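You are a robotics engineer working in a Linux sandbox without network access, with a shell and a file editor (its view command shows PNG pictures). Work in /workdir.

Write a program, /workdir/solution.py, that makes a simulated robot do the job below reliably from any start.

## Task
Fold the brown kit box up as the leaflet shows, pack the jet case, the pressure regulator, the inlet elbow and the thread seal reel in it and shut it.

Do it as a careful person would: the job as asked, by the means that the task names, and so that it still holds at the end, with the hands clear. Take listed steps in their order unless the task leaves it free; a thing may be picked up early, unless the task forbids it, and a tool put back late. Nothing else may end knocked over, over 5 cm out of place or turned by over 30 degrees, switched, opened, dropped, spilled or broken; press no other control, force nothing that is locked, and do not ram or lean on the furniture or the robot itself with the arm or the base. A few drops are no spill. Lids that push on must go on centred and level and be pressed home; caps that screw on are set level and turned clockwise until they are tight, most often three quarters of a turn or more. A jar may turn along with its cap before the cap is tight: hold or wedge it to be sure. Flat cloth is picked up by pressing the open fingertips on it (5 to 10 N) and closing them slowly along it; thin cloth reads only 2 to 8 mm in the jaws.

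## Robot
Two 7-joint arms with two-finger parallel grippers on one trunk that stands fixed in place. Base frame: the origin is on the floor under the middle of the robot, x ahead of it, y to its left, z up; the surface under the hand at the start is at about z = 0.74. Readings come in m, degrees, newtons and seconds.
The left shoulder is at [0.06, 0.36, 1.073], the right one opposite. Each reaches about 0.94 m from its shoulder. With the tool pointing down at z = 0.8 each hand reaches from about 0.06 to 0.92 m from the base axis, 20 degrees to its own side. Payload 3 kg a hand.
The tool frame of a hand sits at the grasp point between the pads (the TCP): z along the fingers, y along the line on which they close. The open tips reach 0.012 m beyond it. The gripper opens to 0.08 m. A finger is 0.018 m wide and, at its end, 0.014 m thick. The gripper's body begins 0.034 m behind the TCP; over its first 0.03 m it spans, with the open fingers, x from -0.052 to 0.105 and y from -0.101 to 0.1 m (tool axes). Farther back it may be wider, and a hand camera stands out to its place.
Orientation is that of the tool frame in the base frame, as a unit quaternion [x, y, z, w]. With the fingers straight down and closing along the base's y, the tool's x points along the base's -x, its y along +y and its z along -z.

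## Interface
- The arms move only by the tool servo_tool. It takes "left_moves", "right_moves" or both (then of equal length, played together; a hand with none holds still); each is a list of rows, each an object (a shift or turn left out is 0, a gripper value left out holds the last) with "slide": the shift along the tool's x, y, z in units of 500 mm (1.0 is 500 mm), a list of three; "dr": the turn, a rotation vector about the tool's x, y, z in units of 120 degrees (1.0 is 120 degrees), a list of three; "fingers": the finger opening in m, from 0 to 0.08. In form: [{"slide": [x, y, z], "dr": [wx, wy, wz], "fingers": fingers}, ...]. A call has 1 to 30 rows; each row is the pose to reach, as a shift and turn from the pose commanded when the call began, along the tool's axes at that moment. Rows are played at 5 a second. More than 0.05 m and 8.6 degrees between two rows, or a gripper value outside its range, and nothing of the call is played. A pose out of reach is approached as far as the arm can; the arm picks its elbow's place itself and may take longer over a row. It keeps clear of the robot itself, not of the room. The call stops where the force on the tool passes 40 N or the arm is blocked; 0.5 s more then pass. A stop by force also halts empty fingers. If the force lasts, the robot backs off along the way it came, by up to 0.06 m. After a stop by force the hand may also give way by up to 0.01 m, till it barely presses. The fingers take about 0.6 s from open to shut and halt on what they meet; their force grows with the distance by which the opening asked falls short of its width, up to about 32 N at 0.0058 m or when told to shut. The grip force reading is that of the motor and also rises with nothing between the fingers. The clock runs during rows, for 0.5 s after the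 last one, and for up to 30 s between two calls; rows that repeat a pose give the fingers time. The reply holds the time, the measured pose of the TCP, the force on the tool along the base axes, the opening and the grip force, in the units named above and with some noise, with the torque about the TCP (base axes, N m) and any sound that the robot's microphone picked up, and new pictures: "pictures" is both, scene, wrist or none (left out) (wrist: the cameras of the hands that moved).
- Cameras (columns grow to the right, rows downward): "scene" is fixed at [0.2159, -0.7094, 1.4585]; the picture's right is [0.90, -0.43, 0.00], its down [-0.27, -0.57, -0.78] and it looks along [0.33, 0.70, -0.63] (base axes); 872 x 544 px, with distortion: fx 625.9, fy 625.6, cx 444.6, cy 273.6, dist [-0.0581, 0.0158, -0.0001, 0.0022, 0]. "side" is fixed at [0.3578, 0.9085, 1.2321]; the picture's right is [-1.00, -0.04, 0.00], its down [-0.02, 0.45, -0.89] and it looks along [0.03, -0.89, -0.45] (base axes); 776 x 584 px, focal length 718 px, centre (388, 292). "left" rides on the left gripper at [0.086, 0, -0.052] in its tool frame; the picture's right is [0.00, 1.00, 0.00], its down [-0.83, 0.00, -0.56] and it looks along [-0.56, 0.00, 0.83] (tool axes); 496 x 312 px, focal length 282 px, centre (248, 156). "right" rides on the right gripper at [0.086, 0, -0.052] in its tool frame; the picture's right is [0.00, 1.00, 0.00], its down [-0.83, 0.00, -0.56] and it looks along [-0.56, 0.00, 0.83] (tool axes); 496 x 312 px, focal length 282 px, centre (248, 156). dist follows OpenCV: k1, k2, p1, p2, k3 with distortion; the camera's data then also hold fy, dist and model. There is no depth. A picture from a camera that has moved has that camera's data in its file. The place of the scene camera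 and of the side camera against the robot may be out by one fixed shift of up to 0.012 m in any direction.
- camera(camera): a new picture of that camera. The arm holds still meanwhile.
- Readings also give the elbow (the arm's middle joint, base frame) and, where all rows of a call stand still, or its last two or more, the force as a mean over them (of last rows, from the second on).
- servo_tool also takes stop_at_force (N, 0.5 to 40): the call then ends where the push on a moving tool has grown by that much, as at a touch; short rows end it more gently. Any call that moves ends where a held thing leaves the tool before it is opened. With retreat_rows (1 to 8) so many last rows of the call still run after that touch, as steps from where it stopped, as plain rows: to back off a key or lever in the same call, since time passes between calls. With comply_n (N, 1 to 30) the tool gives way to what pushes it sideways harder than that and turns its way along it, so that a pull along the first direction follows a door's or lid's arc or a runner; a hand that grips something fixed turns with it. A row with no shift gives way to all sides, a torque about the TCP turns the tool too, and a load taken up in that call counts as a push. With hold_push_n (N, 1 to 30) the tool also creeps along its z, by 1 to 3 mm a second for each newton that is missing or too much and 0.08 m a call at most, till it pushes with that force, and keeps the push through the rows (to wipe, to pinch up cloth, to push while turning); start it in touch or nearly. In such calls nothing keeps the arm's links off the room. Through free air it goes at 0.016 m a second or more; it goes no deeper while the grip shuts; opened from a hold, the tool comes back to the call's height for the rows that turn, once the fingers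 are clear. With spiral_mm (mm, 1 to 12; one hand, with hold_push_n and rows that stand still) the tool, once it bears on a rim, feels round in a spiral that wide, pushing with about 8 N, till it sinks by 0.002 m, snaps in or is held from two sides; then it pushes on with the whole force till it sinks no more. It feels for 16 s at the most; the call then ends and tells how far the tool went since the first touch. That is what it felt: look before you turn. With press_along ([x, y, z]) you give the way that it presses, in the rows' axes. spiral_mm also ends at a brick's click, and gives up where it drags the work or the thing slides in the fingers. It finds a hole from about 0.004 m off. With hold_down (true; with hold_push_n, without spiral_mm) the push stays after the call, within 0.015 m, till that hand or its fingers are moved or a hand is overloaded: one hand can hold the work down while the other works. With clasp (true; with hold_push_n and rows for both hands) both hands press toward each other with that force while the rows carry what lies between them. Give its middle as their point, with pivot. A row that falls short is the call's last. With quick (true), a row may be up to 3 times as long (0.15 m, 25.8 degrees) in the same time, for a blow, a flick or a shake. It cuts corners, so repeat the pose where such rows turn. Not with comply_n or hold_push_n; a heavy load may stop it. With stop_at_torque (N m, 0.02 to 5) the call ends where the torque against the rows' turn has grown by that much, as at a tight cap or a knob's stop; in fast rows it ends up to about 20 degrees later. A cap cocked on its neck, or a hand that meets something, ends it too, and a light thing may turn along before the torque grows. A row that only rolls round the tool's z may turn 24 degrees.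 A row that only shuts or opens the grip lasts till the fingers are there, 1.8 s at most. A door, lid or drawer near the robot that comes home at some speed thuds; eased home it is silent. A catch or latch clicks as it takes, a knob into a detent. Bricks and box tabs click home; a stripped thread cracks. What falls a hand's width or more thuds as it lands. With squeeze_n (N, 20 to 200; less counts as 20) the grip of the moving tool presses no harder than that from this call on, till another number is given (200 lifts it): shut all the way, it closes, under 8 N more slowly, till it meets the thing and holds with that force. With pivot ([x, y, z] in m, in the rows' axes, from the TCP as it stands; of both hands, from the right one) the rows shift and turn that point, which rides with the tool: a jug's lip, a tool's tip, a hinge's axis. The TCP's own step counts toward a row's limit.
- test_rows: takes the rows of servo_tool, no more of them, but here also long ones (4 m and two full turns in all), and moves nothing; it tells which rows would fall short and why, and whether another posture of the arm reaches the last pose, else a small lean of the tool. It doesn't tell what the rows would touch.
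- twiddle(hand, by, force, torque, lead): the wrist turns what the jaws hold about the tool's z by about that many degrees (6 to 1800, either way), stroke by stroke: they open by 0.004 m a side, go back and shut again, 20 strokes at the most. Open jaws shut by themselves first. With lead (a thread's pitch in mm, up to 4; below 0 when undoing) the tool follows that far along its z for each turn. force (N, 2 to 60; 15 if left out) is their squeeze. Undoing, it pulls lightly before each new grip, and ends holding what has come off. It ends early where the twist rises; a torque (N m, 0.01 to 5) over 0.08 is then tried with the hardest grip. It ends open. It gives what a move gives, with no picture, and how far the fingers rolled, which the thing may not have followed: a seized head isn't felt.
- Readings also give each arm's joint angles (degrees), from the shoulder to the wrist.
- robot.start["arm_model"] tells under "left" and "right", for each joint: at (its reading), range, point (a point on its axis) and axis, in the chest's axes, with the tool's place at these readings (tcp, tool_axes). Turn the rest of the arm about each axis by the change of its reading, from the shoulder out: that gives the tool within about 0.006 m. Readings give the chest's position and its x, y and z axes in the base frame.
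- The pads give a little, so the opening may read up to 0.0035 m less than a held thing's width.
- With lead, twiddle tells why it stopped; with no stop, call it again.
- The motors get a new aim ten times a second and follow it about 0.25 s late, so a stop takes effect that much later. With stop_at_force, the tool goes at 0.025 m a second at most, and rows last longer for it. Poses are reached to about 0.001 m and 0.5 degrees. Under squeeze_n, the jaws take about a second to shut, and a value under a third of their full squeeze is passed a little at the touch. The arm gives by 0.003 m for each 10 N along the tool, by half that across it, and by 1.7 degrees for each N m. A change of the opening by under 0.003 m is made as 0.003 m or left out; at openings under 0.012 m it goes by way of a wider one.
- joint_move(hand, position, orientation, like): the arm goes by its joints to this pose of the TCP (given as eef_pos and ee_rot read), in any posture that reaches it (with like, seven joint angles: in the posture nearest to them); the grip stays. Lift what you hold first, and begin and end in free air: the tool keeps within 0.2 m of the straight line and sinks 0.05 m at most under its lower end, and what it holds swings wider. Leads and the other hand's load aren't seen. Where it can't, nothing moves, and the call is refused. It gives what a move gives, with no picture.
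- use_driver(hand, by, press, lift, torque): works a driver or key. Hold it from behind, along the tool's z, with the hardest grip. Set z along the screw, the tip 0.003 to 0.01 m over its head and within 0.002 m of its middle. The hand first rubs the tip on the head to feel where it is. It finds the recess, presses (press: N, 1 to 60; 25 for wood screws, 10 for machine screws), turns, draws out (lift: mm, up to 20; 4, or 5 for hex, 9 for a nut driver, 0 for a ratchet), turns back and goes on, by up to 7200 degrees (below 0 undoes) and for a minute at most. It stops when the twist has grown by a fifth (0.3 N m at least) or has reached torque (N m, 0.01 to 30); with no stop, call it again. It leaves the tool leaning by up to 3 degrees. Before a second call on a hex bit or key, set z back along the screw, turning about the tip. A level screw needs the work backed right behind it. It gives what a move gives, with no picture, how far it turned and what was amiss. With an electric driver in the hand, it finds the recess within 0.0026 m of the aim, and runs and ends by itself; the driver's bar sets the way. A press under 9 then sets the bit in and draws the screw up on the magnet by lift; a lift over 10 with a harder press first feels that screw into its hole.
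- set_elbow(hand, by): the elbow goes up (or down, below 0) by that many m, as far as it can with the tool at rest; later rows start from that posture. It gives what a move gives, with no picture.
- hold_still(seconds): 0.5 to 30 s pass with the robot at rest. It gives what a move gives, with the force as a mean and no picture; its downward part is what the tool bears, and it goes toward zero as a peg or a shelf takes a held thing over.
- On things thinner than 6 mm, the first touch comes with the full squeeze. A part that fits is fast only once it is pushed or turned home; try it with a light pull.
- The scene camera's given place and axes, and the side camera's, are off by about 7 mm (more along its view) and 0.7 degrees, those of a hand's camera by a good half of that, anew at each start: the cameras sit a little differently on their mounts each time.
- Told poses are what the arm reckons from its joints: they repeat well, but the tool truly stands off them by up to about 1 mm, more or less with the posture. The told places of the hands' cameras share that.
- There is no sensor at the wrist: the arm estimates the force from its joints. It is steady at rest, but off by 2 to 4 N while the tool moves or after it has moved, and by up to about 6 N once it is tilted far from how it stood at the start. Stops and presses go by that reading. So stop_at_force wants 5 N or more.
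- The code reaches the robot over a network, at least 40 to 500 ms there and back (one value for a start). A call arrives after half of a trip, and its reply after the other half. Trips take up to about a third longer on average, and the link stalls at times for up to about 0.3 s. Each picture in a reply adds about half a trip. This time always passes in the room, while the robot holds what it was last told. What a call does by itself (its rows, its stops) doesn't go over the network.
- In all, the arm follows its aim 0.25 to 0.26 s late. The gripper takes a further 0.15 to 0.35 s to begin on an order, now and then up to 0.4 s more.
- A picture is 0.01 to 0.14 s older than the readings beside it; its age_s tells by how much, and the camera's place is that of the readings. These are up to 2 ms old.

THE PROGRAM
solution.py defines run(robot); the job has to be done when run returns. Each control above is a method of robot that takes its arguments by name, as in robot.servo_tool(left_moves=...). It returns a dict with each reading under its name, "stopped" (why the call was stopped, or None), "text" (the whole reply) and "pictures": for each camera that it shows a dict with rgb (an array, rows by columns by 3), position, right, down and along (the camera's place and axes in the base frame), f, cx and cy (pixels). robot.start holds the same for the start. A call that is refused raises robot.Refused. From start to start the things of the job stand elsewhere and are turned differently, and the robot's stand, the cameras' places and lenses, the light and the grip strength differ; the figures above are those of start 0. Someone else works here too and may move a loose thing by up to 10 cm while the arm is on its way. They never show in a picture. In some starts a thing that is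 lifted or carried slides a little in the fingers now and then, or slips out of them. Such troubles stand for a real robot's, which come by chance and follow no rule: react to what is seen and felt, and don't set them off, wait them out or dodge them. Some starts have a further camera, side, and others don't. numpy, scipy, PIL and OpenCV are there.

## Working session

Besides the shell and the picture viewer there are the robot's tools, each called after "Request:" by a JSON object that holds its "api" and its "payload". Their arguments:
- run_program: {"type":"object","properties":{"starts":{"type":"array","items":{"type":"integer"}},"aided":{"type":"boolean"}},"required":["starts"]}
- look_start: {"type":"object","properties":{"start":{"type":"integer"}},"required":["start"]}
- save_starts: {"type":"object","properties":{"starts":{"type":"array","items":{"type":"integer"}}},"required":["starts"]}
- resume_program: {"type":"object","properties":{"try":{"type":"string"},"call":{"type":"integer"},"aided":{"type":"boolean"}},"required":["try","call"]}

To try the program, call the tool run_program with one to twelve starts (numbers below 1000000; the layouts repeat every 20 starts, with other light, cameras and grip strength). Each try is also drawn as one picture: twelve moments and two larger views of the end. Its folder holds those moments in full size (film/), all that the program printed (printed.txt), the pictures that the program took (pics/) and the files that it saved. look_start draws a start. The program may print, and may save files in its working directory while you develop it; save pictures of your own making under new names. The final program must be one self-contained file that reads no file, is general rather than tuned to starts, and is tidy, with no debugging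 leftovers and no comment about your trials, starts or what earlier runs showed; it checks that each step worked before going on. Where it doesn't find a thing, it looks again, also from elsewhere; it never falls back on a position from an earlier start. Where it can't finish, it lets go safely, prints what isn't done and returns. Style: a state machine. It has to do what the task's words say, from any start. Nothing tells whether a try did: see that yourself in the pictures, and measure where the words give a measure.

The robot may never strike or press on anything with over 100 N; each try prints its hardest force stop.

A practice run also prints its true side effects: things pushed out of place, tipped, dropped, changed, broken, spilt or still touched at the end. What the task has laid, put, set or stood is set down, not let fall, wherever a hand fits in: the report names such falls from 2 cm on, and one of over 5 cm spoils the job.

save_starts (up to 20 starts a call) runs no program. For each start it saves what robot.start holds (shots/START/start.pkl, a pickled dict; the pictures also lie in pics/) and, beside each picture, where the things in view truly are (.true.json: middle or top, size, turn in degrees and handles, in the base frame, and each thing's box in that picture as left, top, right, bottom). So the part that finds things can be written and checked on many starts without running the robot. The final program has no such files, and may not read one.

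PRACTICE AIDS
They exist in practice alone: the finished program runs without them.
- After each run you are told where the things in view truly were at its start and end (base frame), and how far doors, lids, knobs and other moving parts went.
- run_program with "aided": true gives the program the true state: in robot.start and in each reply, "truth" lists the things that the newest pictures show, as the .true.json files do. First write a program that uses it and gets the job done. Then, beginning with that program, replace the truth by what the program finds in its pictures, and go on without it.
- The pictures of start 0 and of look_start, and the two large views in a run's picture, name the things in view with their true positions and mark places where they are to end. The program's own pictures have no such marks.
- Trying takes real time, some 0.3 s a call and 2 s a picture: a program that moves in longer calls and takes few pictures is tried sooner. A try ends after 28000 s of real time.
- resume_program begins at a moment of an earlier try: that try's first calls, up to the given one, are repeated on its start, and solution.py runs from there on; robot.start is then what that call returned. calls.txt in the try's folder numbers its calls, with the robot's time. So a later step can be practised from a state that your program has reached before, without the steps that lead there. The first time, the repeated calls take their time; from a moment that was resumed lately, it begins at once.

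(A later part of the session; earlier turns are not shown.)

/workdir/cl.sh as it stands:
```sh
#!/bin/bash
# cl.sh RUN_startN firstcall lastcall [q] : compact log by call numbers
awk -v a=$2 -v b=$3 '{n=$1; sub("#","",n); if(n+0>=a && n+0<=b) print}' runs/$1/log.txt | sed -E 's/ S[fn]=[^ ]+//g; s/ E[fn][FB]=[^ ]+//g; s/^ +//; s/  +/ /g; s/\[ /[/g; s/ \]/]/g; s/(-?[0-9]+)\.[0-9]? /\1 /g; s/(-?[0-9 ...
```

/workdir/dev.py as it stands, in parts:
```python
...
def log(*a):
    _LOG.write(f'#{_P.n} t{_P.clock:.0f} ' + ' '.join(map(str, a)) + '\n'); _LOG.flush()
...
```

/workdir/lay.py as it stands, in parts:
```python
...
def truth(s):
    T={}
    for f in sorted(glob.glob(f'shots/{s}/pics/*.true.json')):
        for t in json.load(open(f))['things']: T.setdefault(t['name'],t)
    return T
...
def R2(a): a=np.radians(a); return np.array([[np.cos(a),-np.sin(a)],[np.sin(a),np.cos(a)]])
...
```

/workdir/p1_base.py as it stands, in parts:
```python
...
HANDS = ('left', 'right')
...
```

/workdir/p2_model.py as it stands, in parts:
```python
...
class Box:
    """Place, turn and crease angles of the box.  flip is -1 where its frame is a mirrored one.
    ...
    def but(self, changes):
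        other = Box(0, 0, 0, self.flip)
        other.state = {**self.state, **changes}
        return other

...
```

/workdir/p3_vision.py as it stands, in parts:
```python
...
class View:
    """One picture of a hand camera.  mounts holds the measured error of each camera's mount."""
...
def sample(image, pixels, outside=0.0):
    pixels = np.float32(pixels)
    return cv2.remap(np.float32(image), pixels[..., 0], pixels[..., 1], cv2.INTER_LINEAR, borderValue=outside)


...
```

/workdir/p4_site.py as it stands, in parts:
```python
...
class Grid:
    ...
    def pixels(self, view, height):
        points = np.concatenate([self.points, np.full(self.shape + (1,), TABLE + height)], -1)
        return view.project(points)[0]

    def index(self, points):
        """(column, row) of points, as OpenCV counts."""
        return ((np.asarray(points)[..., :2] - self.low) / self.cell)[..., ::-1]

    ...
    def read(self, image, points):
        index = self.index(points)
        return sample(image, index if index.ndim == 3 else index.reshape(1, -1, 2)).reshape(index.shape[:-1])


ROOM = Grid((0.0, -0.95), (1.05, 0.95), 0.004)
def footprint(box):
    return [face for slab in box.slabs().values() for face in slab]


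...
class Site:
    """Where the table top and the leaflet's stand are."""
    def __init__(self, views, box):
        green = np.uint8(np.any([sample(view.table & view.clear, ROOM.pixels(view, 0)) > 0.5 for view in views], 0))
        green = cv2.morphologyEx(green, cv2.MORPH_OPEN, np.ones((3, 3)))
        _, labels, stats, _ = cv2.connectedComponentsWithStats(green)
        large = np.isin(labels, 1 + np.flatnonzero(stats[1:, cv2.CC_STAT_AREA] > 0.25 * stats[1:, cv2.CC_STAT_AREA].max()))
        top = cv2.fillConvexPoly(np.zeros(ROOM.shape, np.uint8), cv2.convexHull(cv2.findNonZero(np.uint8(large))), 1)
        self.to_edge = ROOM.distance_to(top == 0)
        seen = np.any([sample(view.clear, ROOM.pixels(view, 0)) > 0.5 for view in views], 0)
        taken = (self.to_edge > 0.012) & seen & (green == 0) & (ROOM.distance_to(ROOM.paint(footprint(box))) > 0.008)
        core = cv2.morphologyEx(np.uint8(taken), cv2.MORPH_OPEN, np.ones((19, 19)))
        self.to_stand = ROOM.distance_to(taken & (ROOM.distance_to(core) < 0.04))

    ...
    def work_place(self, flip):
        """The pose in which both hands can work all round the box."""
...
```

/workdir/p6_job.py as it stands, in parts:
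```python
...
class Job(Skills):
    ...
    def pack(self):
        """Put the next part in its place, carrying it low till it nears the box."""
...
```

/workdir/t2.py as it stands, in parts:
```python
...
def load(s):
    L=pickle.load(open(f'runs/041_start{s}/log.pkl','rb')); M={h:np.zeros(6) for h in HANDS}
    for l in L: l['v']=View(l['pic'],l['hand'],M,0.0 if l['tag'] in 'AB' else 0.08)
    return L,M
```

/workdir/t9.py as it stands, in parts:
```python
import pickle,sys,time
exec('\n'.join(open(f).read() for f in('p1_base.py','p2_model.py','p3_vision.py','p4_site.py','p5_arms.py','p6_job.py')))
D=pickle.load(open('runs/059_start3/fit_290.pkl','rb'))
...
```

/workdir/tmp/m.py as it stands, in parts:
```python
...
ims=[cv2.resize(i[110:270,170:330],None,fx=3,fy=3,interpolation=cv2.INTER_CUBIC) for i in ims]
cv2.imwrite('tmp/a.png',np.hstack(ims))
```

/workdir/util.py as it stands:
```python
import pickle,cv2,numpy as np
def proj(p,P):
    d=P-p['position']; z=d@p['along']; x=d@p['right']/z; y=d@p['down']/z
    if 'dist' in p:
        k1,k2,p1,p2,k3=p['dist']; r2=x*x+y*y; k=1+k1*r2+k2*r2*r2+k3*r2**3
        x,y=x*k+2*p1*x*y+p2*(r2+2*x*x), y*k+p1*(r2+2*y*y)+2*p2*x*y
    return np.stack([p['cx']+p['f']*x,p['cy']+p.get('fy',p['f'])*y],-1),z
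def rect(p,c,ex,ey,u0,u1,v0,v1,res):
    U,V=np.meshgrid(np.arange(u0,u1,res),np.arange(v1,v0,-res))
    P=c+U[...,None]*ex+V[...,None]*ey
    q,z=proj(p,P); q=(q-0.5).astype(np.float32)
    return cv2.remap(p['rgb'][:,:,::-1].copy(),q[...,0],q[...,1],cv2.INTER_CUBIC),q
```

```bash
cd /workdir; N=30 W=170 ./cl.sh 070_start8 428 442; for s in 8 10 11 14 15 17; do echo "== $s"; a=$(grep -m1 'STATE roll_over' runs/070_start$s/log.txt | sed -E 's/#([0-9]+).*/\1/'); N=18 W=130 ./cl.sh 070_start$s $a $((a+20)); done
```

```text
#428 fit n380 sh0.000 (0.541,-0.060,5.4) err(-1.3,-1.4,-0.6) tilt0 front=87/90 top=88/95 inner=91/84 back=6 lid=0/-2 flap=51/54 Wf=99/100 Wn=99/100
#429 s r [-11 72 125] F[-0 -0 1] w79
#430 s r [-10 154 44] F[-1 -1 0] w79
#431 s r [-9 153 17] F[-5 -3 14] w79 BW=-0
#432 s r [-9 153 17] F[-7 -4 21] w79
#433 s l [-0 330 142] F[1 -1 -0] w0
#434 fit n179 sh0.000 (0.541,-0.056,5.6) err(-0.8,1.7,-0.4) tilt0 front=87 top=88 inner=91/84 flap=55/54 Wf=101/100 Wn=101/100
#435 s l [48 287 33] F[-0 -0 -0] w59
#436 s l [49 247 46] F[1 1 -1] w60 LF=87
#437 s l [49 277 30] F[0 -0 -0] w30 LF=64
#438 s l [49 276 31] F[1 -1 -0] w2 B[0.543, -0.056, 0.741]6 LF=90
#438 txt ['stopped in row 1 (right hand): the force on the tool passed its limit at 40 N
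#438 TROUBLE raise_lid stopped in row 1 (right hand): the force on the tool passed its limit at 40 N
#439 s l [49 277 31] F[0 -0 -0] w79 LF=56
#440 s l [-13 480 299] F[0 -0 -0] w79
#441 s r [-8 150 17] F[-2 -1 4] w79
#442 s r [-8 150 30] F[-1 -0 1] w79
== 8
#191 fit n148 sh0.000 (0.538,-0.061,0.5) err(-0.6,-2.2,-0.5) tilt0 front=28 top=47/46
#191 STATE roll_over
#192 s r [-0 -194 52] F[-0 -1 2] w59
#193 s r [0 -67 29] F[1 -0 6] w23 IW=60 FW=90 WT=99 LFE=90 RFE=90 LS=90
#194 s r [-0 -68 29] F[0 2 4] w20 IW=62
#195 s r [-0 -68 29] F[1 4 4] w19 IW=65 WT=96
#196 s r [-0 -70 29] F[-0 2 6] w16 IW=78 WT=88
#197 s r [-0 -71 30] F[0 0 7] w13 IW=94 WT=76
#199 s r [0 -74 30] F[0 0 7] w8 IW=108 WT=73
#201 s r [0 -73 30] F[-0 2 4] w9 IW=100 WT=80
#203 s r [-0 -74 30] F[-4 1 17] w9
#205 s r [0 -74 31] F[-0 -1 -0] w29
#206 s r [0 -73 96] F[-0 -2 3] w79
#207 s r [-0 -73 68] F[-5 -3 14] w79 WT=84 IW=95
#207 txt ['heard: click, click']
#208 s r [-0 -73 67] F[-10 -2 22] w79 WT=95 IW=84
#209 s r [0 -71 65] F[-3 2 17] w79
#210 s r [0 -71 63] F[-5 2 22] w79 RS=90
== 10
#214 fit n183 sh0.000 (0.537,-0.059,1.5) err(0.3,-0.7,0.5) tilt0 front=27 top=45
#214 STATE roll_over
#215 s r [0 -194 50] F[0 -1 1] w60
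#216 s r [-0 -68 28] F[-0 3 5] w24 IW=59 FW=90 WT=100 RFE=90 LFE=90
#217 s r [-0 -68 28] F[0 5 3] w20 IW=62
#218 s r [0 -69 28] F[-1 5 5] w19 IW=67 WT=95
#219 s r [0 -72 29] F[-2 3 7] w15 IW=86 WT=82
#220 s r [0 -74 29] F[-2 -2 10] w7 IW=109 WT=72
#222 s r [0 -74 29] F[-2 1 7] w8 IW=104 WT=77
#224 s r [0 -74 29] F[0 3 5] w9 IW=97 WT=83
#224 txt ['heard: click, click']
#226 s r [-0 -74 31] F[-0 1 -0] w29
#227 s r [-0 -74 95] F[0 -0 1] w79
#228 s r [-0 -73 68] F[-4 0 13] w79
#229 s r [-0 -73 67] F[-7 0 23] w79 WT=95 IW=84
#230 s r [-0 -73 67] F[-8 1 25] w79
#231 s r [-0 -74 71] F[0 0 -0] w79
#232 s r [0 -200 182] F[-1 1 0] w0
== 11
#215 fit n162 sh0.000 (0.531,-0.062,1.1) err(0.4,-2.1,0.1) tilt0 front=25 top=91 inner=76/1
#215 STATE roll_over
#216 s r [-0 -194 48] F[-4 -1 2] w59
#217 s r [0 -67 30] F[1 4 8] w22 IW=60 FW=90 WT=99 RFE=90 LFE=90 RS=90
#218 s r [0 -68 30] F[-1 8 8] w20
#219 s r [0 -69 30] F[-0 6 8] w18 IW=70 WT=92
#220 s r [0 -71 30] F[-3 3 9] w13 IW=95 WT=76
#221 s r [0 -74 30] F[1 0 8] w7 IW=110 WT=71
#223 s r [0 -74 30] F[-0 2 7] w8 IW=105 WT=75
#225 s r [0 -73 30] F[-0 4 4] w9 IW=99 WT=82
#227 s r [0 -74 29] F[-4 1 16] w9
#227 txt ['heard: click, click']
#229 s r [0 -74 31] F[-0 -1 0] w30
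#230 s r [-0 -74 96] F[-2 -1 1] w79
#231 s r [-0 -74 68] F[-3 -1 14] w80 LS=90
#232 s r [-0 -74 67] F[-6 0 22] w80 WT=95 IW=84
#233 s r [-0 -73 67] F[-7 0 27] w80
#234 s r [-0 -74 72] F[-3 -2 -0] w79
== 14
#196 fit n158 sh0.000 (0.536,-0.062,0.6) err(-0.7,-1.7,-0.4) tilt0 front=26 top=89 inner=75/1
#196 STATE roll_over
#197 s r [-0 -194 50] F[1 1 1] w60
#198 s r [-0 -67 28] F[2 5 6] w23 IW=60 FW=90 WT=99 LFE=90 RFE=90 LS=90
#199 s r [-0 -68 28] F[-0 8 6] w21
#200 s r [-0 -69 28] F[0 5 4] w18 IW=74 WT=90
#201 s r [0 -71 29] F[-1 2 7] w14 IW=90 WT=79
#202 s r [0 -74 29] F[-0 -0 10] w7 IW=109 WT=71
#204 s r [0 -74 29] F[-0 2 6] w8 IW=104 WT=76
#206 s r [0 -73 29] F[-2 4 5] w9 IW=98 WT=83
#206 txt ['heard: click, click']
#208 s r [0 -75 29] F[-1 1 1] w30
#209 s r [-0 -74 96] F[0 1 2] w79
#210 s r [0 -72 67] F[-0 2 10] w79
#211 s r [0 -71 65] F[-1 5 16] w79 IW=94
#212 s r [0 -70 63] F[-3 7 23] w79 WT=87 IW=92
#213 s r [0 -70 63] F[-4 7 25] w79 WT=91 IW=88
#214 s r [-0 -74 68] F[-0 1 1] w79
== 15
#190 fit n152 sh0.002 (0.521,-0.062,1.2) err(-0.4,-3.2,0.2) tilt0 front=27 top=89/42 inner=59/1
#190 STATE roll_over
#191 s r [-0 -195 50] F[-0 -0 1] w60
#192 s r [0 -67 29] F[-0 4 6] w25 IW=60 FW=90 WT=99 LFE=90 RFE=90 LS=90
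#193 s r [0 -69 29] F[0 7 6] w20 IW=63
#194 s r [0 -69 29] F[1 9 4] w19 IW=65 WT=96
#195 s r [0 -70 29] F[-1 7 4] w17 IW=76 WT=89
#196 s r [0 -74 30] F[-0 -1 8] w7 IW=107 WT=73
#198 s r [0 -74 30] F[1 3 6] w8 IW=103 WT=78
#200 s r [0 -73 30] F[1 6 3] w9 IW=98 WT=82
#202 s r [0 -73 29] F[-3 3 16] w9
#203 txt ['heard: click, click']
#204 s r [1 -75 32] F[1 0 0] w29
#204 txt ["right hand out of reach, approached as far as the arm can: row 1 (row 1: the arm can't take that pose from this posture
#205 s r [-1 -77 86] F[-0 0 1] w80
#206 s r [0 -73 95] F[-0 0 0] w80
#207 s r [0 -73 67] F[-1 2 10] w80
#208 s r [0 -72 66] F[-3 2 20] w80 WT=88 IW=91
== 17
#190 fit n168 sh0.000 (0.473,-0.060,0.3) err(-2.1,-0.9,0.3) tilt0 front=25 top=91 inner=77/1
#190 STATE roll_over
#191 s r [0 -194 50] F[-0 0 0] w60
#192 s r [0 -67 29] F[0 4 4] w22 IW=60 FW=90 WT=99 LFE=90 RFE=90
#193 s r [0 -68 29] F[-0 5 2] w20
#194 s r [0 -70 29] F[-1 4 2] w18 IW=69 WT=94
#195 s r [0 -71 30] F[-1 4 4] w15 IW=81 WT=86
#196 s r [0 -74 30] F[-0 -2 9] w7 IW=108 WT=72
#198 s r [0 -74 30] F[-2 1 4] w8 IW=103 WT=77
#200 s r [1 -74 31] F[-1 2 4] w9 B[0.476, -0.061, 0.742]0 IW=97 WT=83
#200 txt ['heard: click, click']
#202 s r [1 -75 30] F[-0 2 -1] w29
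#203 s r [0 -74 97] F[0 -0 -1] w80
#204 s r [0 -73 68] F[-2 -0 12] w79
#205 s r [0 -73 67] F[-4 -0 19] w79 WT=95 IW=84
#206 s r [0 -73 67] F[-8 -0 27] w79
#207 s r [0 -74 71] F[-0 -0 -0] w80
#208 s r [0 -200 182] F[-0 2 -2] w0 RS=90
```

```bash
cd /workdir; cat > tmp/fe.py <<'E'
import pickle,glob,re,sys,numpy as np,collections
R=collections.defaultdict(list)
for d in sorted(glob.glob('runs/070_start*')):
    st=None; k=0
    for l in open(d+'/log.txt'):
        m=re.match(r'#(\d+) t\d+ STATE (\w+)',l)
        if m: st=m[2]; k=0
        m=re.match(r'#(\d+) t\d+ +fit ',l)
        if m:
            try: F=pickle.load(open(f'{d}/fit_{m[1]}.pkl','rb'))
            except Exception as e: continue
            B=F['T'].get('brown kit box')
            if not B or B['n']<int(m[1])-2: continue
            b,a=F['before'][0],F['after']; fl=F['before'][1]
            R[st,k,len(F['views'])].append([(b['x']-B['centre'][0])*1e3,(b['y']-B['centre'][1])*1e3*fl,(a['x']-B['centre'][0])*1e3,(a['y']-B['centre'][1])*1e3*fl]); k+=1
for key,v in R.items():
    v=np.array(v)
    if len(v)>2: print(key,len(v),'first y %.1f±%.1f x %.1f±%.1f | final y %.1f±%.1f x %.1f±%.1f'%(v[:,1].mean(),v[:,1].std(),v[:,0].mean(),v[:,0].std(),v[:,3].mean(),v[:,3].std(),v[:,2].mean(),v[:,2].std()))
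E
python3 tmp/fe.py
```

```text
('survey', 0, 4) 8 first y 2.1±3.0 x -0.2±4.0 | final y 2.2±3.0 x -0.1±4.4
('calibrate', 0, 8) 8 first y 2.2±3.0 x -0.1±4.4 | final y 0.7±0.7 x -0.3±0.6
('near_side', 0, 2) 8 first y 0.8±0.8 x -0.4±0.7 | final y 0.8±0.9 x -0.4±0.7
('near_side', 1, 1) 8 first y 0.7±0.7 x -0.2±0.9 | final y 0.7±0.7 x -0.2±0.9
('near_side', 2, 1) 8 first y 0.6±0.9 x -0.7±0.6 | final y 0.5±0.9 x -0.8±0.6
('near_side', 3, 1) 8 first y 0.2±0.7 x -0.4±1.2 | final y 0.2±0.7 x -0.4±1.2
('near_side', 4, 1) 8 first y 0.3±0.7 x -0.4±0.9 | final y 0.4±0.7 x -0.5±0.8
('shift', 0, 2) 16 first y 0.7±0.9 x -0.7±0.7 | final y 0.7±0.9 x -0.4±0.7
('far_side', 0, 2) 8 first y 0.6±0.8 x -0.5±0.9 | final y 0.6±0.8 x -0.6±0.9
('far_side', 1, 1) 8 first y 0.4±0.7 x -0.5±1.1 | final y 0.5±0.7 x -0.7±1.2
('far_side', 2, 1) 8 first y 0.0±0.6 x -0.7±0.8 | final y 0.1±0.7 x -0.3±0.7
('far_side', 3, 1) 8 first y 0.1±0.7 x -0.6±0.9 | final y 0.2±0.7 x -0.4±0.9
('far_side', 4, 1) 8 first y 0.2±0.5 x -0.2±0.8 | final y 0.3±0.5 x -0.1±0.8
('ears', 0, 2) 16 first y 0.6±0.8 x -0.6±0.7 | final y 0.6±0.8 x -0.7±0.6
('front_wall', 0, 2) 11 first y 0.7±0.8 x -0.2±1.1 | final y 0.7±0.8 x -0.5±0.6
('front_wall', 1, 1) 11 first y -0.4±1.0 x -0.7±0.8 | final y -1.0±0.9 x -0.2±0.6
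('front_wall', 2, 1) 8 first y -4.5±1.1 x -0.1±0.8 | final y -1.8±0.9 x -0.3±0.8
('roll_over', 0, 1) 9 first y -1.1±0.9 x -0.5±1.1 | final y -0.9±0.9 x 0.0±0.8
('back_wall', 0, 2) 8 first y -0.6±0.7 x -0.2±1.3 | final y -0.1±0.7 x -1.1±0.6
('back_wall', 1, 1) 8 first y 1.2±0.8 x 0.2±1.0 | final y 1.4±0.8 x 0.2±0.9
('back_wall', 2, 1) 8 first y 1.0±0.8 x -0.3±1.2 | final y 1.0±0.6 x -0.3±1.1
('back_wall', 3, 1) 7 first y 1.4±0.8 x -0.3±1.0 | final y 1.3±0.6 x -0.4±1.0
('back_wall', 4, 1) 5 first y 2.1±0.4 x -0.9±0.4 | final y 1.1±0.4 x -0.8±0.3
('wings', 0, 1) 7 first y 0.1±1.2 x -0.6±1.1 | final y -0.3±1.0 x -1.7±1.8
('wings', 1, 1) 7 first y 0.8±1.4 x -0.6±1.5 | final y 0.4±1.4 x -1.2±1.6
('wings', 2, 1) 7 first y 0.5±1.1 x -1.3±1.8 | final y 0.4±1.0 x -1.1±2.4
('wings', 3, 1) 7 first y 0.7±1.1 x -0.6±2.3 | final y 0.6±1.2 x -0.4±1.9
('wings', 4, 1) 7 first y 1.1±0.5 x -0.9±1.9 | final y 0.1±0.6 x -0.5±1.8
('wings', 5, 1) 7 first y 1.4±0.9 x -1.2±1.7 | final y 0.8±0.7 x -1.0±1.6
('wings', 6, 1) 7 first y 0.7±0.8 x -1.2±1.5 | final y 0.8±0.7 x -1.3±1.6
('wings', 7, 1) 5 first y 1.4±0.5 x -1.1±2.0 | final y 0.9±0.6 x -1.1±1.1
('flap', 0, 2) 7 first y -1.1±0.9 x -1.1±0.6 | final y -0.9±0.9 x -1.6±0.6
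('flap', 1, 1) 7 first y 1.0±0.7 x -0.0±1.0 | final y 1.7±0.6 x -0.2±1.1
('flap', 2, 1) 7 first y 0.9±0.9 x -0.3±1.1 | final y 1.4±0.8 x -0.4±1.1
('flap', 3, 2) 7 first y -0.6±0.7 x -1.7±0.7 | final y -0.6±0.7 x -1.6±0.8
('pack', 0, 1) 31 first y 0.1±0.9 x -0.8±1.0 | final y -0.0±1.0 x -0.5±0.9
('raise_lid', 0, 2) 7 first y -0.7±0.9 x -1.1±1.0 | final y -0.6±0.9 x -1.6±0.7
('raise_lid', 1, 1) 7 first y 0.5±0.9 x -0.2±1.1 | final y 1.6±0.6 x -0.4±0.9
('raise_lid', 2, 1) 6 first y 2.8±0.3 x -1.5±0.8 | final y 1.9±0.3 x -1.4±0.8
('verify', 0, 2) 6 first y -0.5±0.7 x -1.6±0.6 | final y -0.5±0.7 x -1.5±0.5
('pack', 1, 4) 4 first y -0.7±0.1 x -2.3±0.1 | final y -0.6±0.1 x -2.6±0.0
('roll_over', 0, 4) 3 first y 1.8±0.2 x -0.5±0.7 | final y 1.8±0.2 x -0.1±1.0
```

```bash
cd /workdir; N=40 W=200 ./cl.sh 070_start11 18 60; echo ...; N=24 W=200 ./cl.sh 070_start11 412 443
```

```text
#18 fit n821 sh0.002 (0.465,-0.205,12.0) err(0.9,0.2,0.0) tilt0
#18 STATE clear
#19 s r [-30 -213 300] F[0 -0 -1] w80
#20 s l [-24 329 109] F[-1 0 -1] w79
#21 s l [-22 340 105] F[-2 -0 1] w79
#22 parts elbow(0.370,0.132,16)err[2 -0]1
#23 s l [-22 341 42] F[-1 -0 2] w65
#24 s l [-22 341 20] F[-1 -0 1] w65
#25 s l [-22 341 20] F[-1 -0 1] w42
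#26 s l [55 495 52] F[-0 -0 -0] w10
#26 txt ['stopped in row 8 (left hand): the held thing left the tool; the commanded pose is now the measured one']
#26 TROUBLE clear stopped in row 8 (left hand): the held thing left the tool; the commanded pose is now the measured one ['clear', 'carry', 'move', 'play']
#28 s l [55 495 52] F[-1 -0 0] w79
#29 s l [145 608 300] F[-0 -0 2] w79
#30 s r [-30 -213 300] F[-0 -0 1] w80
#31 s l [139 486 430] F[-1 0 1] w0
#31 s r [13 -100 429] F[-2 0 1] w0
#34 s l [159 481 410] F[-1 -1 1] w0
#34 s r [33 -103 410] F[0 0 -1] w0
#36 fit n516 sh0.000 (0.465,-0.204,11.8) err(1.1,0.6,-0.2) tilt0
#36 STATE clear
#37 s r [-30 -214 300] F[0 0 0] w0
#38 s l [52 495 105] F[-1 0 1] w79
#39 parts elbow(0.390,0.220,48)err[2 -1]6
#40 s l [18 424 105] F[-1 0 0] w79
#41 parts elbow(0.390,0.221,46)err[2 -0]4
#42 s l [18 424 42] F[-2 0 0] w65
#43 s l [18 424 20] F[-1 -0 2] w65
#44 s l [18 424 20] F[-1 -0 2] w42
#45 s l [95 579 52] F[-2 0 0] w42
#46 s l [95 578 37] F[-0 0 0] w42
#47 s l [95 579 21] F[-1 -0 1] w42
#48 s l [95 579 20] F[-1 0 2] w50
#49 s l [95 579 101] F[-1 -0 0] w50
#49 STATE clear
#50 s l [142 608 300] F[-1 0 0] w50
#51 s r [253 126 104] F[0 -1 0] w80
#52 parts reel(0.691,-0.032,0)err[2 0]0
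#53 s r [256 123 42] F[0 -0 2] w73
#54 s r [256 122 20] F[0 -0 0] w73
...
#412 s l [-89 448 20] F[-1 0 1] w65
#413 s l [-89 447 20] F[-1 1 2] w42
#414 s l [-39 28 90] F[-1 -0 -1] w42
#415 s l [-39 28 38] F[-2 1 0] w42
#416 s l [-40 28 22] F[-2 0 1] w42
#416 txt ["stopped in row 6 (left hand): the force on the tool changed by as much as was asked; the commanded pose now lies on the row's line, as far along as the tool got"]
#417 s l [-40 28 22] F[-2 0 1] w50
#418 s l [-40 28 102] F[-1 0 0] w50
#418 STATE pack
#419 s l [0 39 212] F[-1 -0 -0] w0
#420 fit n185 sh0.000 (0.534,-0.061,0.6) err(0.2,0.6,-0.4) tilt0 front=89/90 top=88/95 inner=91/84 back=6/7 lid=2 flap=49 Wf=99 Wn=100
#421 s l [-51 481 301] F[-1 1 0] w0
#422 s r [214 -330 104] F[-2 -0 2] w80
#423 parts
#423 parts
#424 s l [-32 360 431] F[-0 -1 1] w0
#424 s r [-36 -238 430] F[-0 -3 -0] w0
#425 s l [-29 361 430] F[-1 -0 2] w0
#428 s l [-10 361 410] F[-1 0 1] w0
#428 s r [-16 -238 410] F[-2 -3 1] w0
#430 parts regulator(0.582,-0.080,176)err[3 1]-5 case(0.489,-0.081,2)err[0 1]1
#431 s l [-27 511 429] F[-1 0 0] w0
#431 s r [-38 -388 430] F[-0 -1 2] w0
#434 s l [-8 511 409] F[-1 1 0] w0
```

```bash
cd /workdir; ls runs/070_start11/pics | grep -E '^42[0-9]' ; cat > tmp/site.py <<'E'
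import sys,pickle,base64,zlib,glob,numpy as np,cv2
exec(open('p1_base.py').read()+open('p2_model.py').read()+open('p3_vision.py').read()+open('p4_site.py').read())
d=sys.argv[1]
S=pickle.loads(zlib.decompress(base64.b64decode(open(sorted(glob.glob(f'runs/{d}/state_*pack.b64'))[0]).read())))
s=S['site']; print(S['d']['parts'])
im=np.zeros(ROOM.shape+(3,),np.uint8); im[...,1]=(s['to_edge']>0.008)*120; im[s['to_stand']<0.008]=(0,0,200)
for n,(p,t) in S['d']['parts'].items():
    c=ROOM.index(p); cv2.circle(im,(int(c[0]),int(c[1])),6,(255,255,255),1)
    print(n,ROOM.read(s['to_edge'],p),ROOM.read(s['to_stand'],p))
im=cv2.resize(im[::-1,::-1],None,fx=1.5,fy=1.5)
p=cv2.imread(glob.glob(f'runs/{d}/pics/{sys.argv[2]}_*.png')[0]) if len(sys.argv)>2 else None
if p is not None:
    o=np.zeros((max(im.shape[0],p.shape[0]),im.shape[1]+p.shape[1],3),np.uint8); o[:im.shape[0],:im.shape[1]]=im; o[:p.shape[0],im.shape[1]:]=p; im=o
cv2.imwrite('tmp/a.png',im)
E
ls runs/070_start11/pics | sed -n '1,400p' | grep png | tr '\n' ' ' | cut -c1-1500; grep -n camera runs/070_start11/calls.txt | sed -n '60,75p' | cut -c1-100
```

```text
000_left.png 000_right.png 000_scene.png 000_side.png 002_left.png 003_right.png 006_left.png 007_right.png 010_left.png 011_right.png 013_left.png 014_right.png 017_left.png 018_right.png 020_left.png 021_right.png 027_left.png 040_left.png 041_right.png 043_left.png 044_right.png 048_left.png 050_left.png 065_right.png 078_left.png 079_right.png 087_left.png 099_left.png 110_left.png 123_left.png 128_left.png 129_right.png 139_left.png 140_right.png 143_left.png 144_right.png 152_left.png 163_left.png 172_left.png 185_left.png 190_left.png 191_right.png 236_left.png 237_right.png 239_left.png 240_right.png 246_right.png 256_right.png 279_right.png 283_left.png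 284_right.png 291_left.png 300_left.png 310_left.png 329_left.png 335_right.png 346_right.png 355_right.png 368_right.png 370_right.png 381_right.png 394_right.png 400_left.png 401_right.png 409_left.png 418_left.png 432_left.png 433_right.png 437_right.png 448_right.png 450_right.png 460_right.png 464_left.png 474_left.png 477_right.png 480_left.png 481_right.png 483_left.png 484_right.png 486_left.png 487_right.png 489_left.png 490_right.png 493_left.png 494_right.png 496_left.png 497_right.png 503_left.png 504_right.png 506_left.png 507_right.png 510_right.png 512_right.png 514_left.png 515_right.png 517_left.png 518_right.png 520_left.png 521_right.png 523_left.png 524_right.png 526_left.png 527_right.png 530_left.png 531_right.png 538_left.png 539_right.png 541_left.png 542_right.png 545_right.png 547_right.png 5
351:351 668.8 s camera
358:358 684.2 s camera
367:367 703.8 s camera
380:380 732.6 s camera
381:381 733.0 s camera
385:385 742.6 s camera
395:395 761.8 s camera
397:397 766.3 s camera
407:407 787.1 s camera
410:410 793.1 s camera
420:420 813.2 s camera
423:423 819.9 s camera
426:426 824.3 s camera
427:427 824.7 s camera
429:429 826.8 s camera
430:430 827.2 s camera
```

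```bash
cd /workdir; python3 tmp/site.py 070_start11 477 2>&1 | tail -8
```

```text
{'thread seal reel': (array([ 0.75230473, -0.38974955]), np.float64(0.00022918242958709913)), 'inlet elbow': (array([0.43210072, 0.38212239]), np.float64(89.93514018569398)), 'pressure regulator': (array([ 0.64016605, -0.52991344]), np.float64(156.0)), 'jet case': (array([ 0.56133683, -0.44722149]), np.float64(142.0))}
thread seal reel 0.26775 0.13406357
inlet elbow 0.07987501 0.5492521
pressure regulator 0.2745124 0.29626593
jet case 0.24937502 0.27560866
```

View /workdir/tmp/a.png

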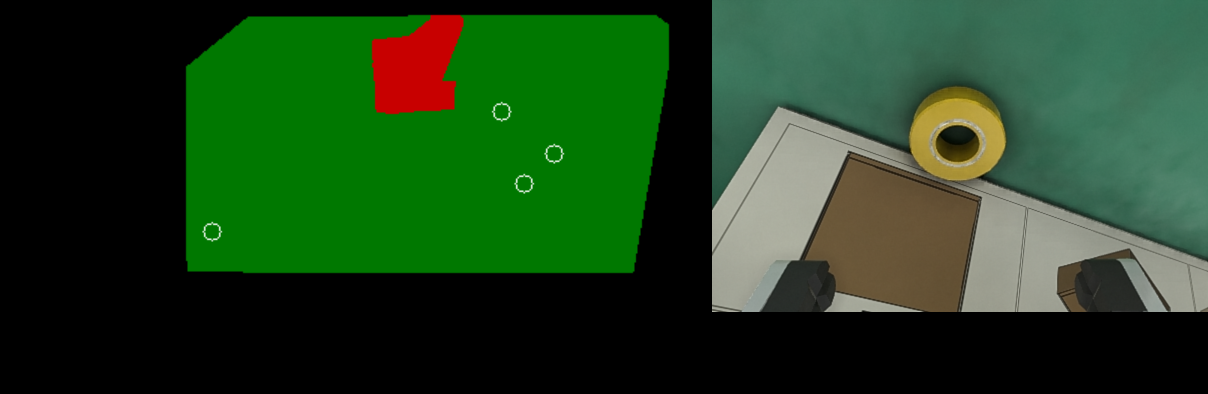

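```bash
cd /workdir; python3 - <<'E'
import cv2,numpy as np
d='runs/070_start11/'
a=cv2.imread(d+'pics/000_scene.png'); import glob
b=cv2.imread(sorted(glob.glob(d+'film/*'))[-1]); b=cv2.resize(b,(a.shape[1],int(b.shape[0]*a.shape[1]/b.shape[1])))
c=np.hstack([cv2.resize(cv2.imread(d+f'pics/{n}.png'),(436,274)) for n in ('003_right','007_right','481_right','484_right')])
h=max(a.shape[0],b.shape[0]); o=np.zeros((h+274,a.shape[1]*2,3),np.uint8); o[:a.shape[0],:a.shape[1]]=a; o[:b.shape[0],a.shape[1]:]=b; o[h:,:c.shape[1]]=c[:,:o.shape[1]]
cv2.imwrite('tmp/a.png',cv2.resize(o,None,fx=.8,fy=.8))
E
grep -iE 'leaflet|side effect|pushed|moved' runs/070_start11/printed.txt | head; python3 -c "
import json;print([ (t['name'],t.get('centre'),t.get('size'),t.get('yaw')) for t in json.load(open('/workdir/shots/11/pics/000_scene.true.json')) if 'kit box ' not in t['name']])" 2>&1 | cut -c1-900
```

```text
Traceback (most recent call last):
  File "<string>", line 2, in <module>
    import json;print([ (t['name'],t.get('centre'),t.get('size'),t.get('yaw')) for t in json.load(open('/workdir/shots/11/pics/000_scene.true.json')) if 'kit box ' not in t['name']])
                                                                                                                                                                           ~^^^^^^^^
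TypeError: string indices must be integers, not 'str'
```

View /workdir/tmp/a.png

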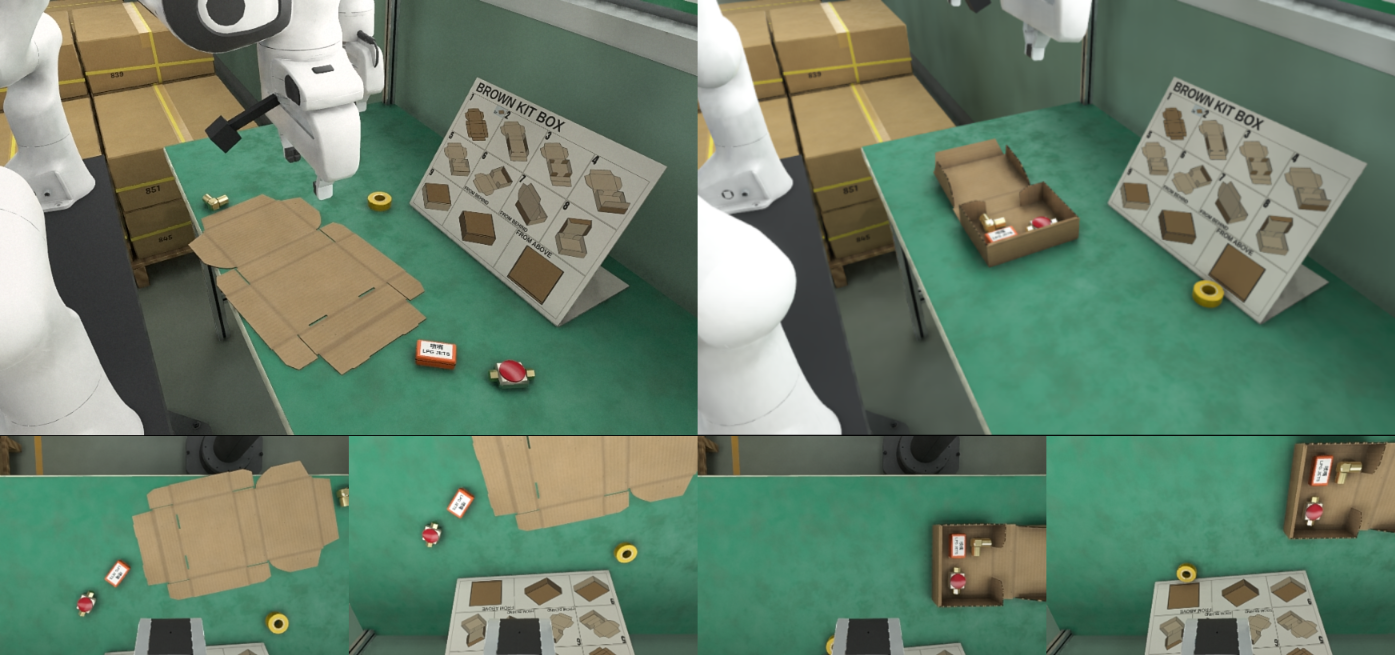

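```bash
cd /workdir; python3 - <<'E'
import json
j=json.load(open('/workdir/shots/11/pics/000_scene.true.json')); print(type(j), list(j)[:5] if isinstance(j,dict) else '')
for k,v in j.items():
    if isinstance(v,list): print([(t['name'],t.get('centre'),t.get('size'),t.get('yaw')) for t in v if isinstance(t,dict) and 'kit box ' not in t['name']])
E
ls runs/*/fit_6.pkl | sed 's/.*start//; s/\/.*//' | sort -n | uniq -c | tr '\n' ' '; cat lay.py | head -30
```

```text
<class 'dict'> ['time_s', 'things']
[('brown kit box', [0.464, -0.205, 0.741], [0.192, 0.156, 0.002], 12.0), ('jet case', [0.557, -0.441, 0.75], [0.06, 0.036, 0.02], -37.0), ('pressure regulator', [0.636, -0.524, 0.751], [0.066, 0.04, 0.022], -25.0), ('inlet elbow', [0.367, 0.133, 0.75], [0.042, 0.042, 0.021], 15.0), ('thread seal reel', [0.689, -0.032, 0.749], [0.052, 0.049, 0.018], -25.0)]
      3 0       1 1       1 2       2 3       2 4       1 5       1 6       3 7       2 8       2 9       2 10       2 11       1 12       2 13       1 14       1 15       1 16       1 17       4 19 import json,glob,pickle,numpy as np,cv2
from util import *
def truth(s):
    T={}
    for f in sorted(glob.glob(f'shots/{s}/pics/*.true.json')):
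        for t in json.load(open(f))['things']: T.setdefault(t['name'],t)
    return T
half=[(0,-.183),(.036,-.183),(.036,-.186),(.069,-.186),(.069,-.183),(.09,-.183),(.09,-.135),(.096,-.133),(.146,-.133),(.146,.133),(.096,.133),(.0917,.135),(.12,.155),(.134,.18),(.134,.255),(.0917,.271),(.086,.2762),(.074,.319),(0,.319)]
OUT=np.array(half+[(-x,y) for x,y in half[::-1]])
def R2(a): a=np.radians(a); return np.array([[np.cos(a),-np.sin(a)],[np.sin(a),np.cos(a)]])
if __name__=='__main__':
  ims=[]
  for s in range(20):
    S=pickle.load(open(f'shots/{s}/start.pkl','rb')); T=truth(s); res=0.004
    im,_=rect(S['pictures']['scene'],np.array([0,0,.741]),np.array([0,-1.,0]),np.array([1.,0,0]),-.65,.75,.1,1.1,res)
    px=lambda P: np.int32(np.c_[(-P[:,1]+.65)/res,(1.1-P[:,0])/res])
    B=T['brown kit box']; cv2.polylines(im,[px(OUT@R2(B['yaw']).T+B['centre'][:2])],True,(0,255,255))
    for n in ('leaflet','jet case','pressure regulator','inlet elbow','thread seal reel'):
        if n in T:
            t=T[n]; c=np.array([(-1,-1),(1,-1),(1,1),(-1,1)])*np.array(t['size'][:2])/2
            cv2.polylines(im,[px(c@R2(t['yaw']).T+t['centre'][:2])],True,(255,0,255))
    cv2.putText(im,f"{s} {B['centre'][:2]} {B['yaw']}",(3,12),0,0.4,(0,255,255))
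    for x in (.3,.5,.7): cv2.circle(im,tuple(px(np.array([[x,0]]))[0].tolist()),2,(0,0,255),-1)
    ims.append(im)
  cv2.imwrite('tmp/a.png',np.vstack([np.hstack(ims[i:i+4]) for i in range(0,20,4)]))
```

```bash
cd /workdir; cat > tmp/site2.py <<'E'
import sys,pickle,glob,numpy as np,cv2
exec(open('p1_base.py').read()+open('p2_model.py').read()+open('p3_vision.py').read()+open('p4_site.py').read())
import lay
ims=[]
for s in range(20):
    f=sorted(glob.glob(f'runs/*_start{s}/fit_6.pkl'))
    if not f: continue
    F=pickle.load(open(f[-1],'rb')); mounts={h:np.zeros(6) for h in HANDS}
    views=[View(p,h,mounts,o) for p,h,o in F['views']]
    box=Box(0,0,0,F['before'][1]).but(F['after']); site=Site(views,box)
    green=np.any([sample(v.table&v.clear,ROOM.pixels(v,0))>.5 for v in views],0); seen=np.any([sample(v.clear,ROOM.pixels(v,0))>.5 for v in views],0)
    im=np.zeros(ROOM.shape+(3,),np.uint8); im[seen]=(120,120,120); im[green]=(0,110,0); im[(site.to_edge<=0)]//=2; im[site.to_stand<=0]=(0,0,200)
    T=lay.truth(s)
    if 'leaflet' in T:
        t=T['leaflet']; c=np.array([(-1,-1),(1,-1),(1,1),(-1,1)])*np.array(t['size'][:2])/2
        cv2.polylines(im,[np.int32(ROOM.index(c@lay.R2(t['yaw']).T+t['centre'][:2]))],True,(255,0,255))
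    g=site.work_place(box.flip)
    for p in footprint(g): cv2.polylines(im,[np.int32(ROOM.index(p))],True,(0,255,255))
    im=np.ascontiguousarray(im[::-1,::-1][:-50,40:-40]); cv2.putText(im,f"{s} x{g.state['x']:.3f}",(3,12),0,.45,(255,255,255)); ims.append(im)
while len(ims)%4: ims.append(ims[0]*0)
cv2.imwrite('tmp/a.png',np.vstack([np.hstack(ims[i:i+4]) for i in range(0,len(ims),4)]))
E
python3 tmp/site2.py
```

```text
(no output)
```

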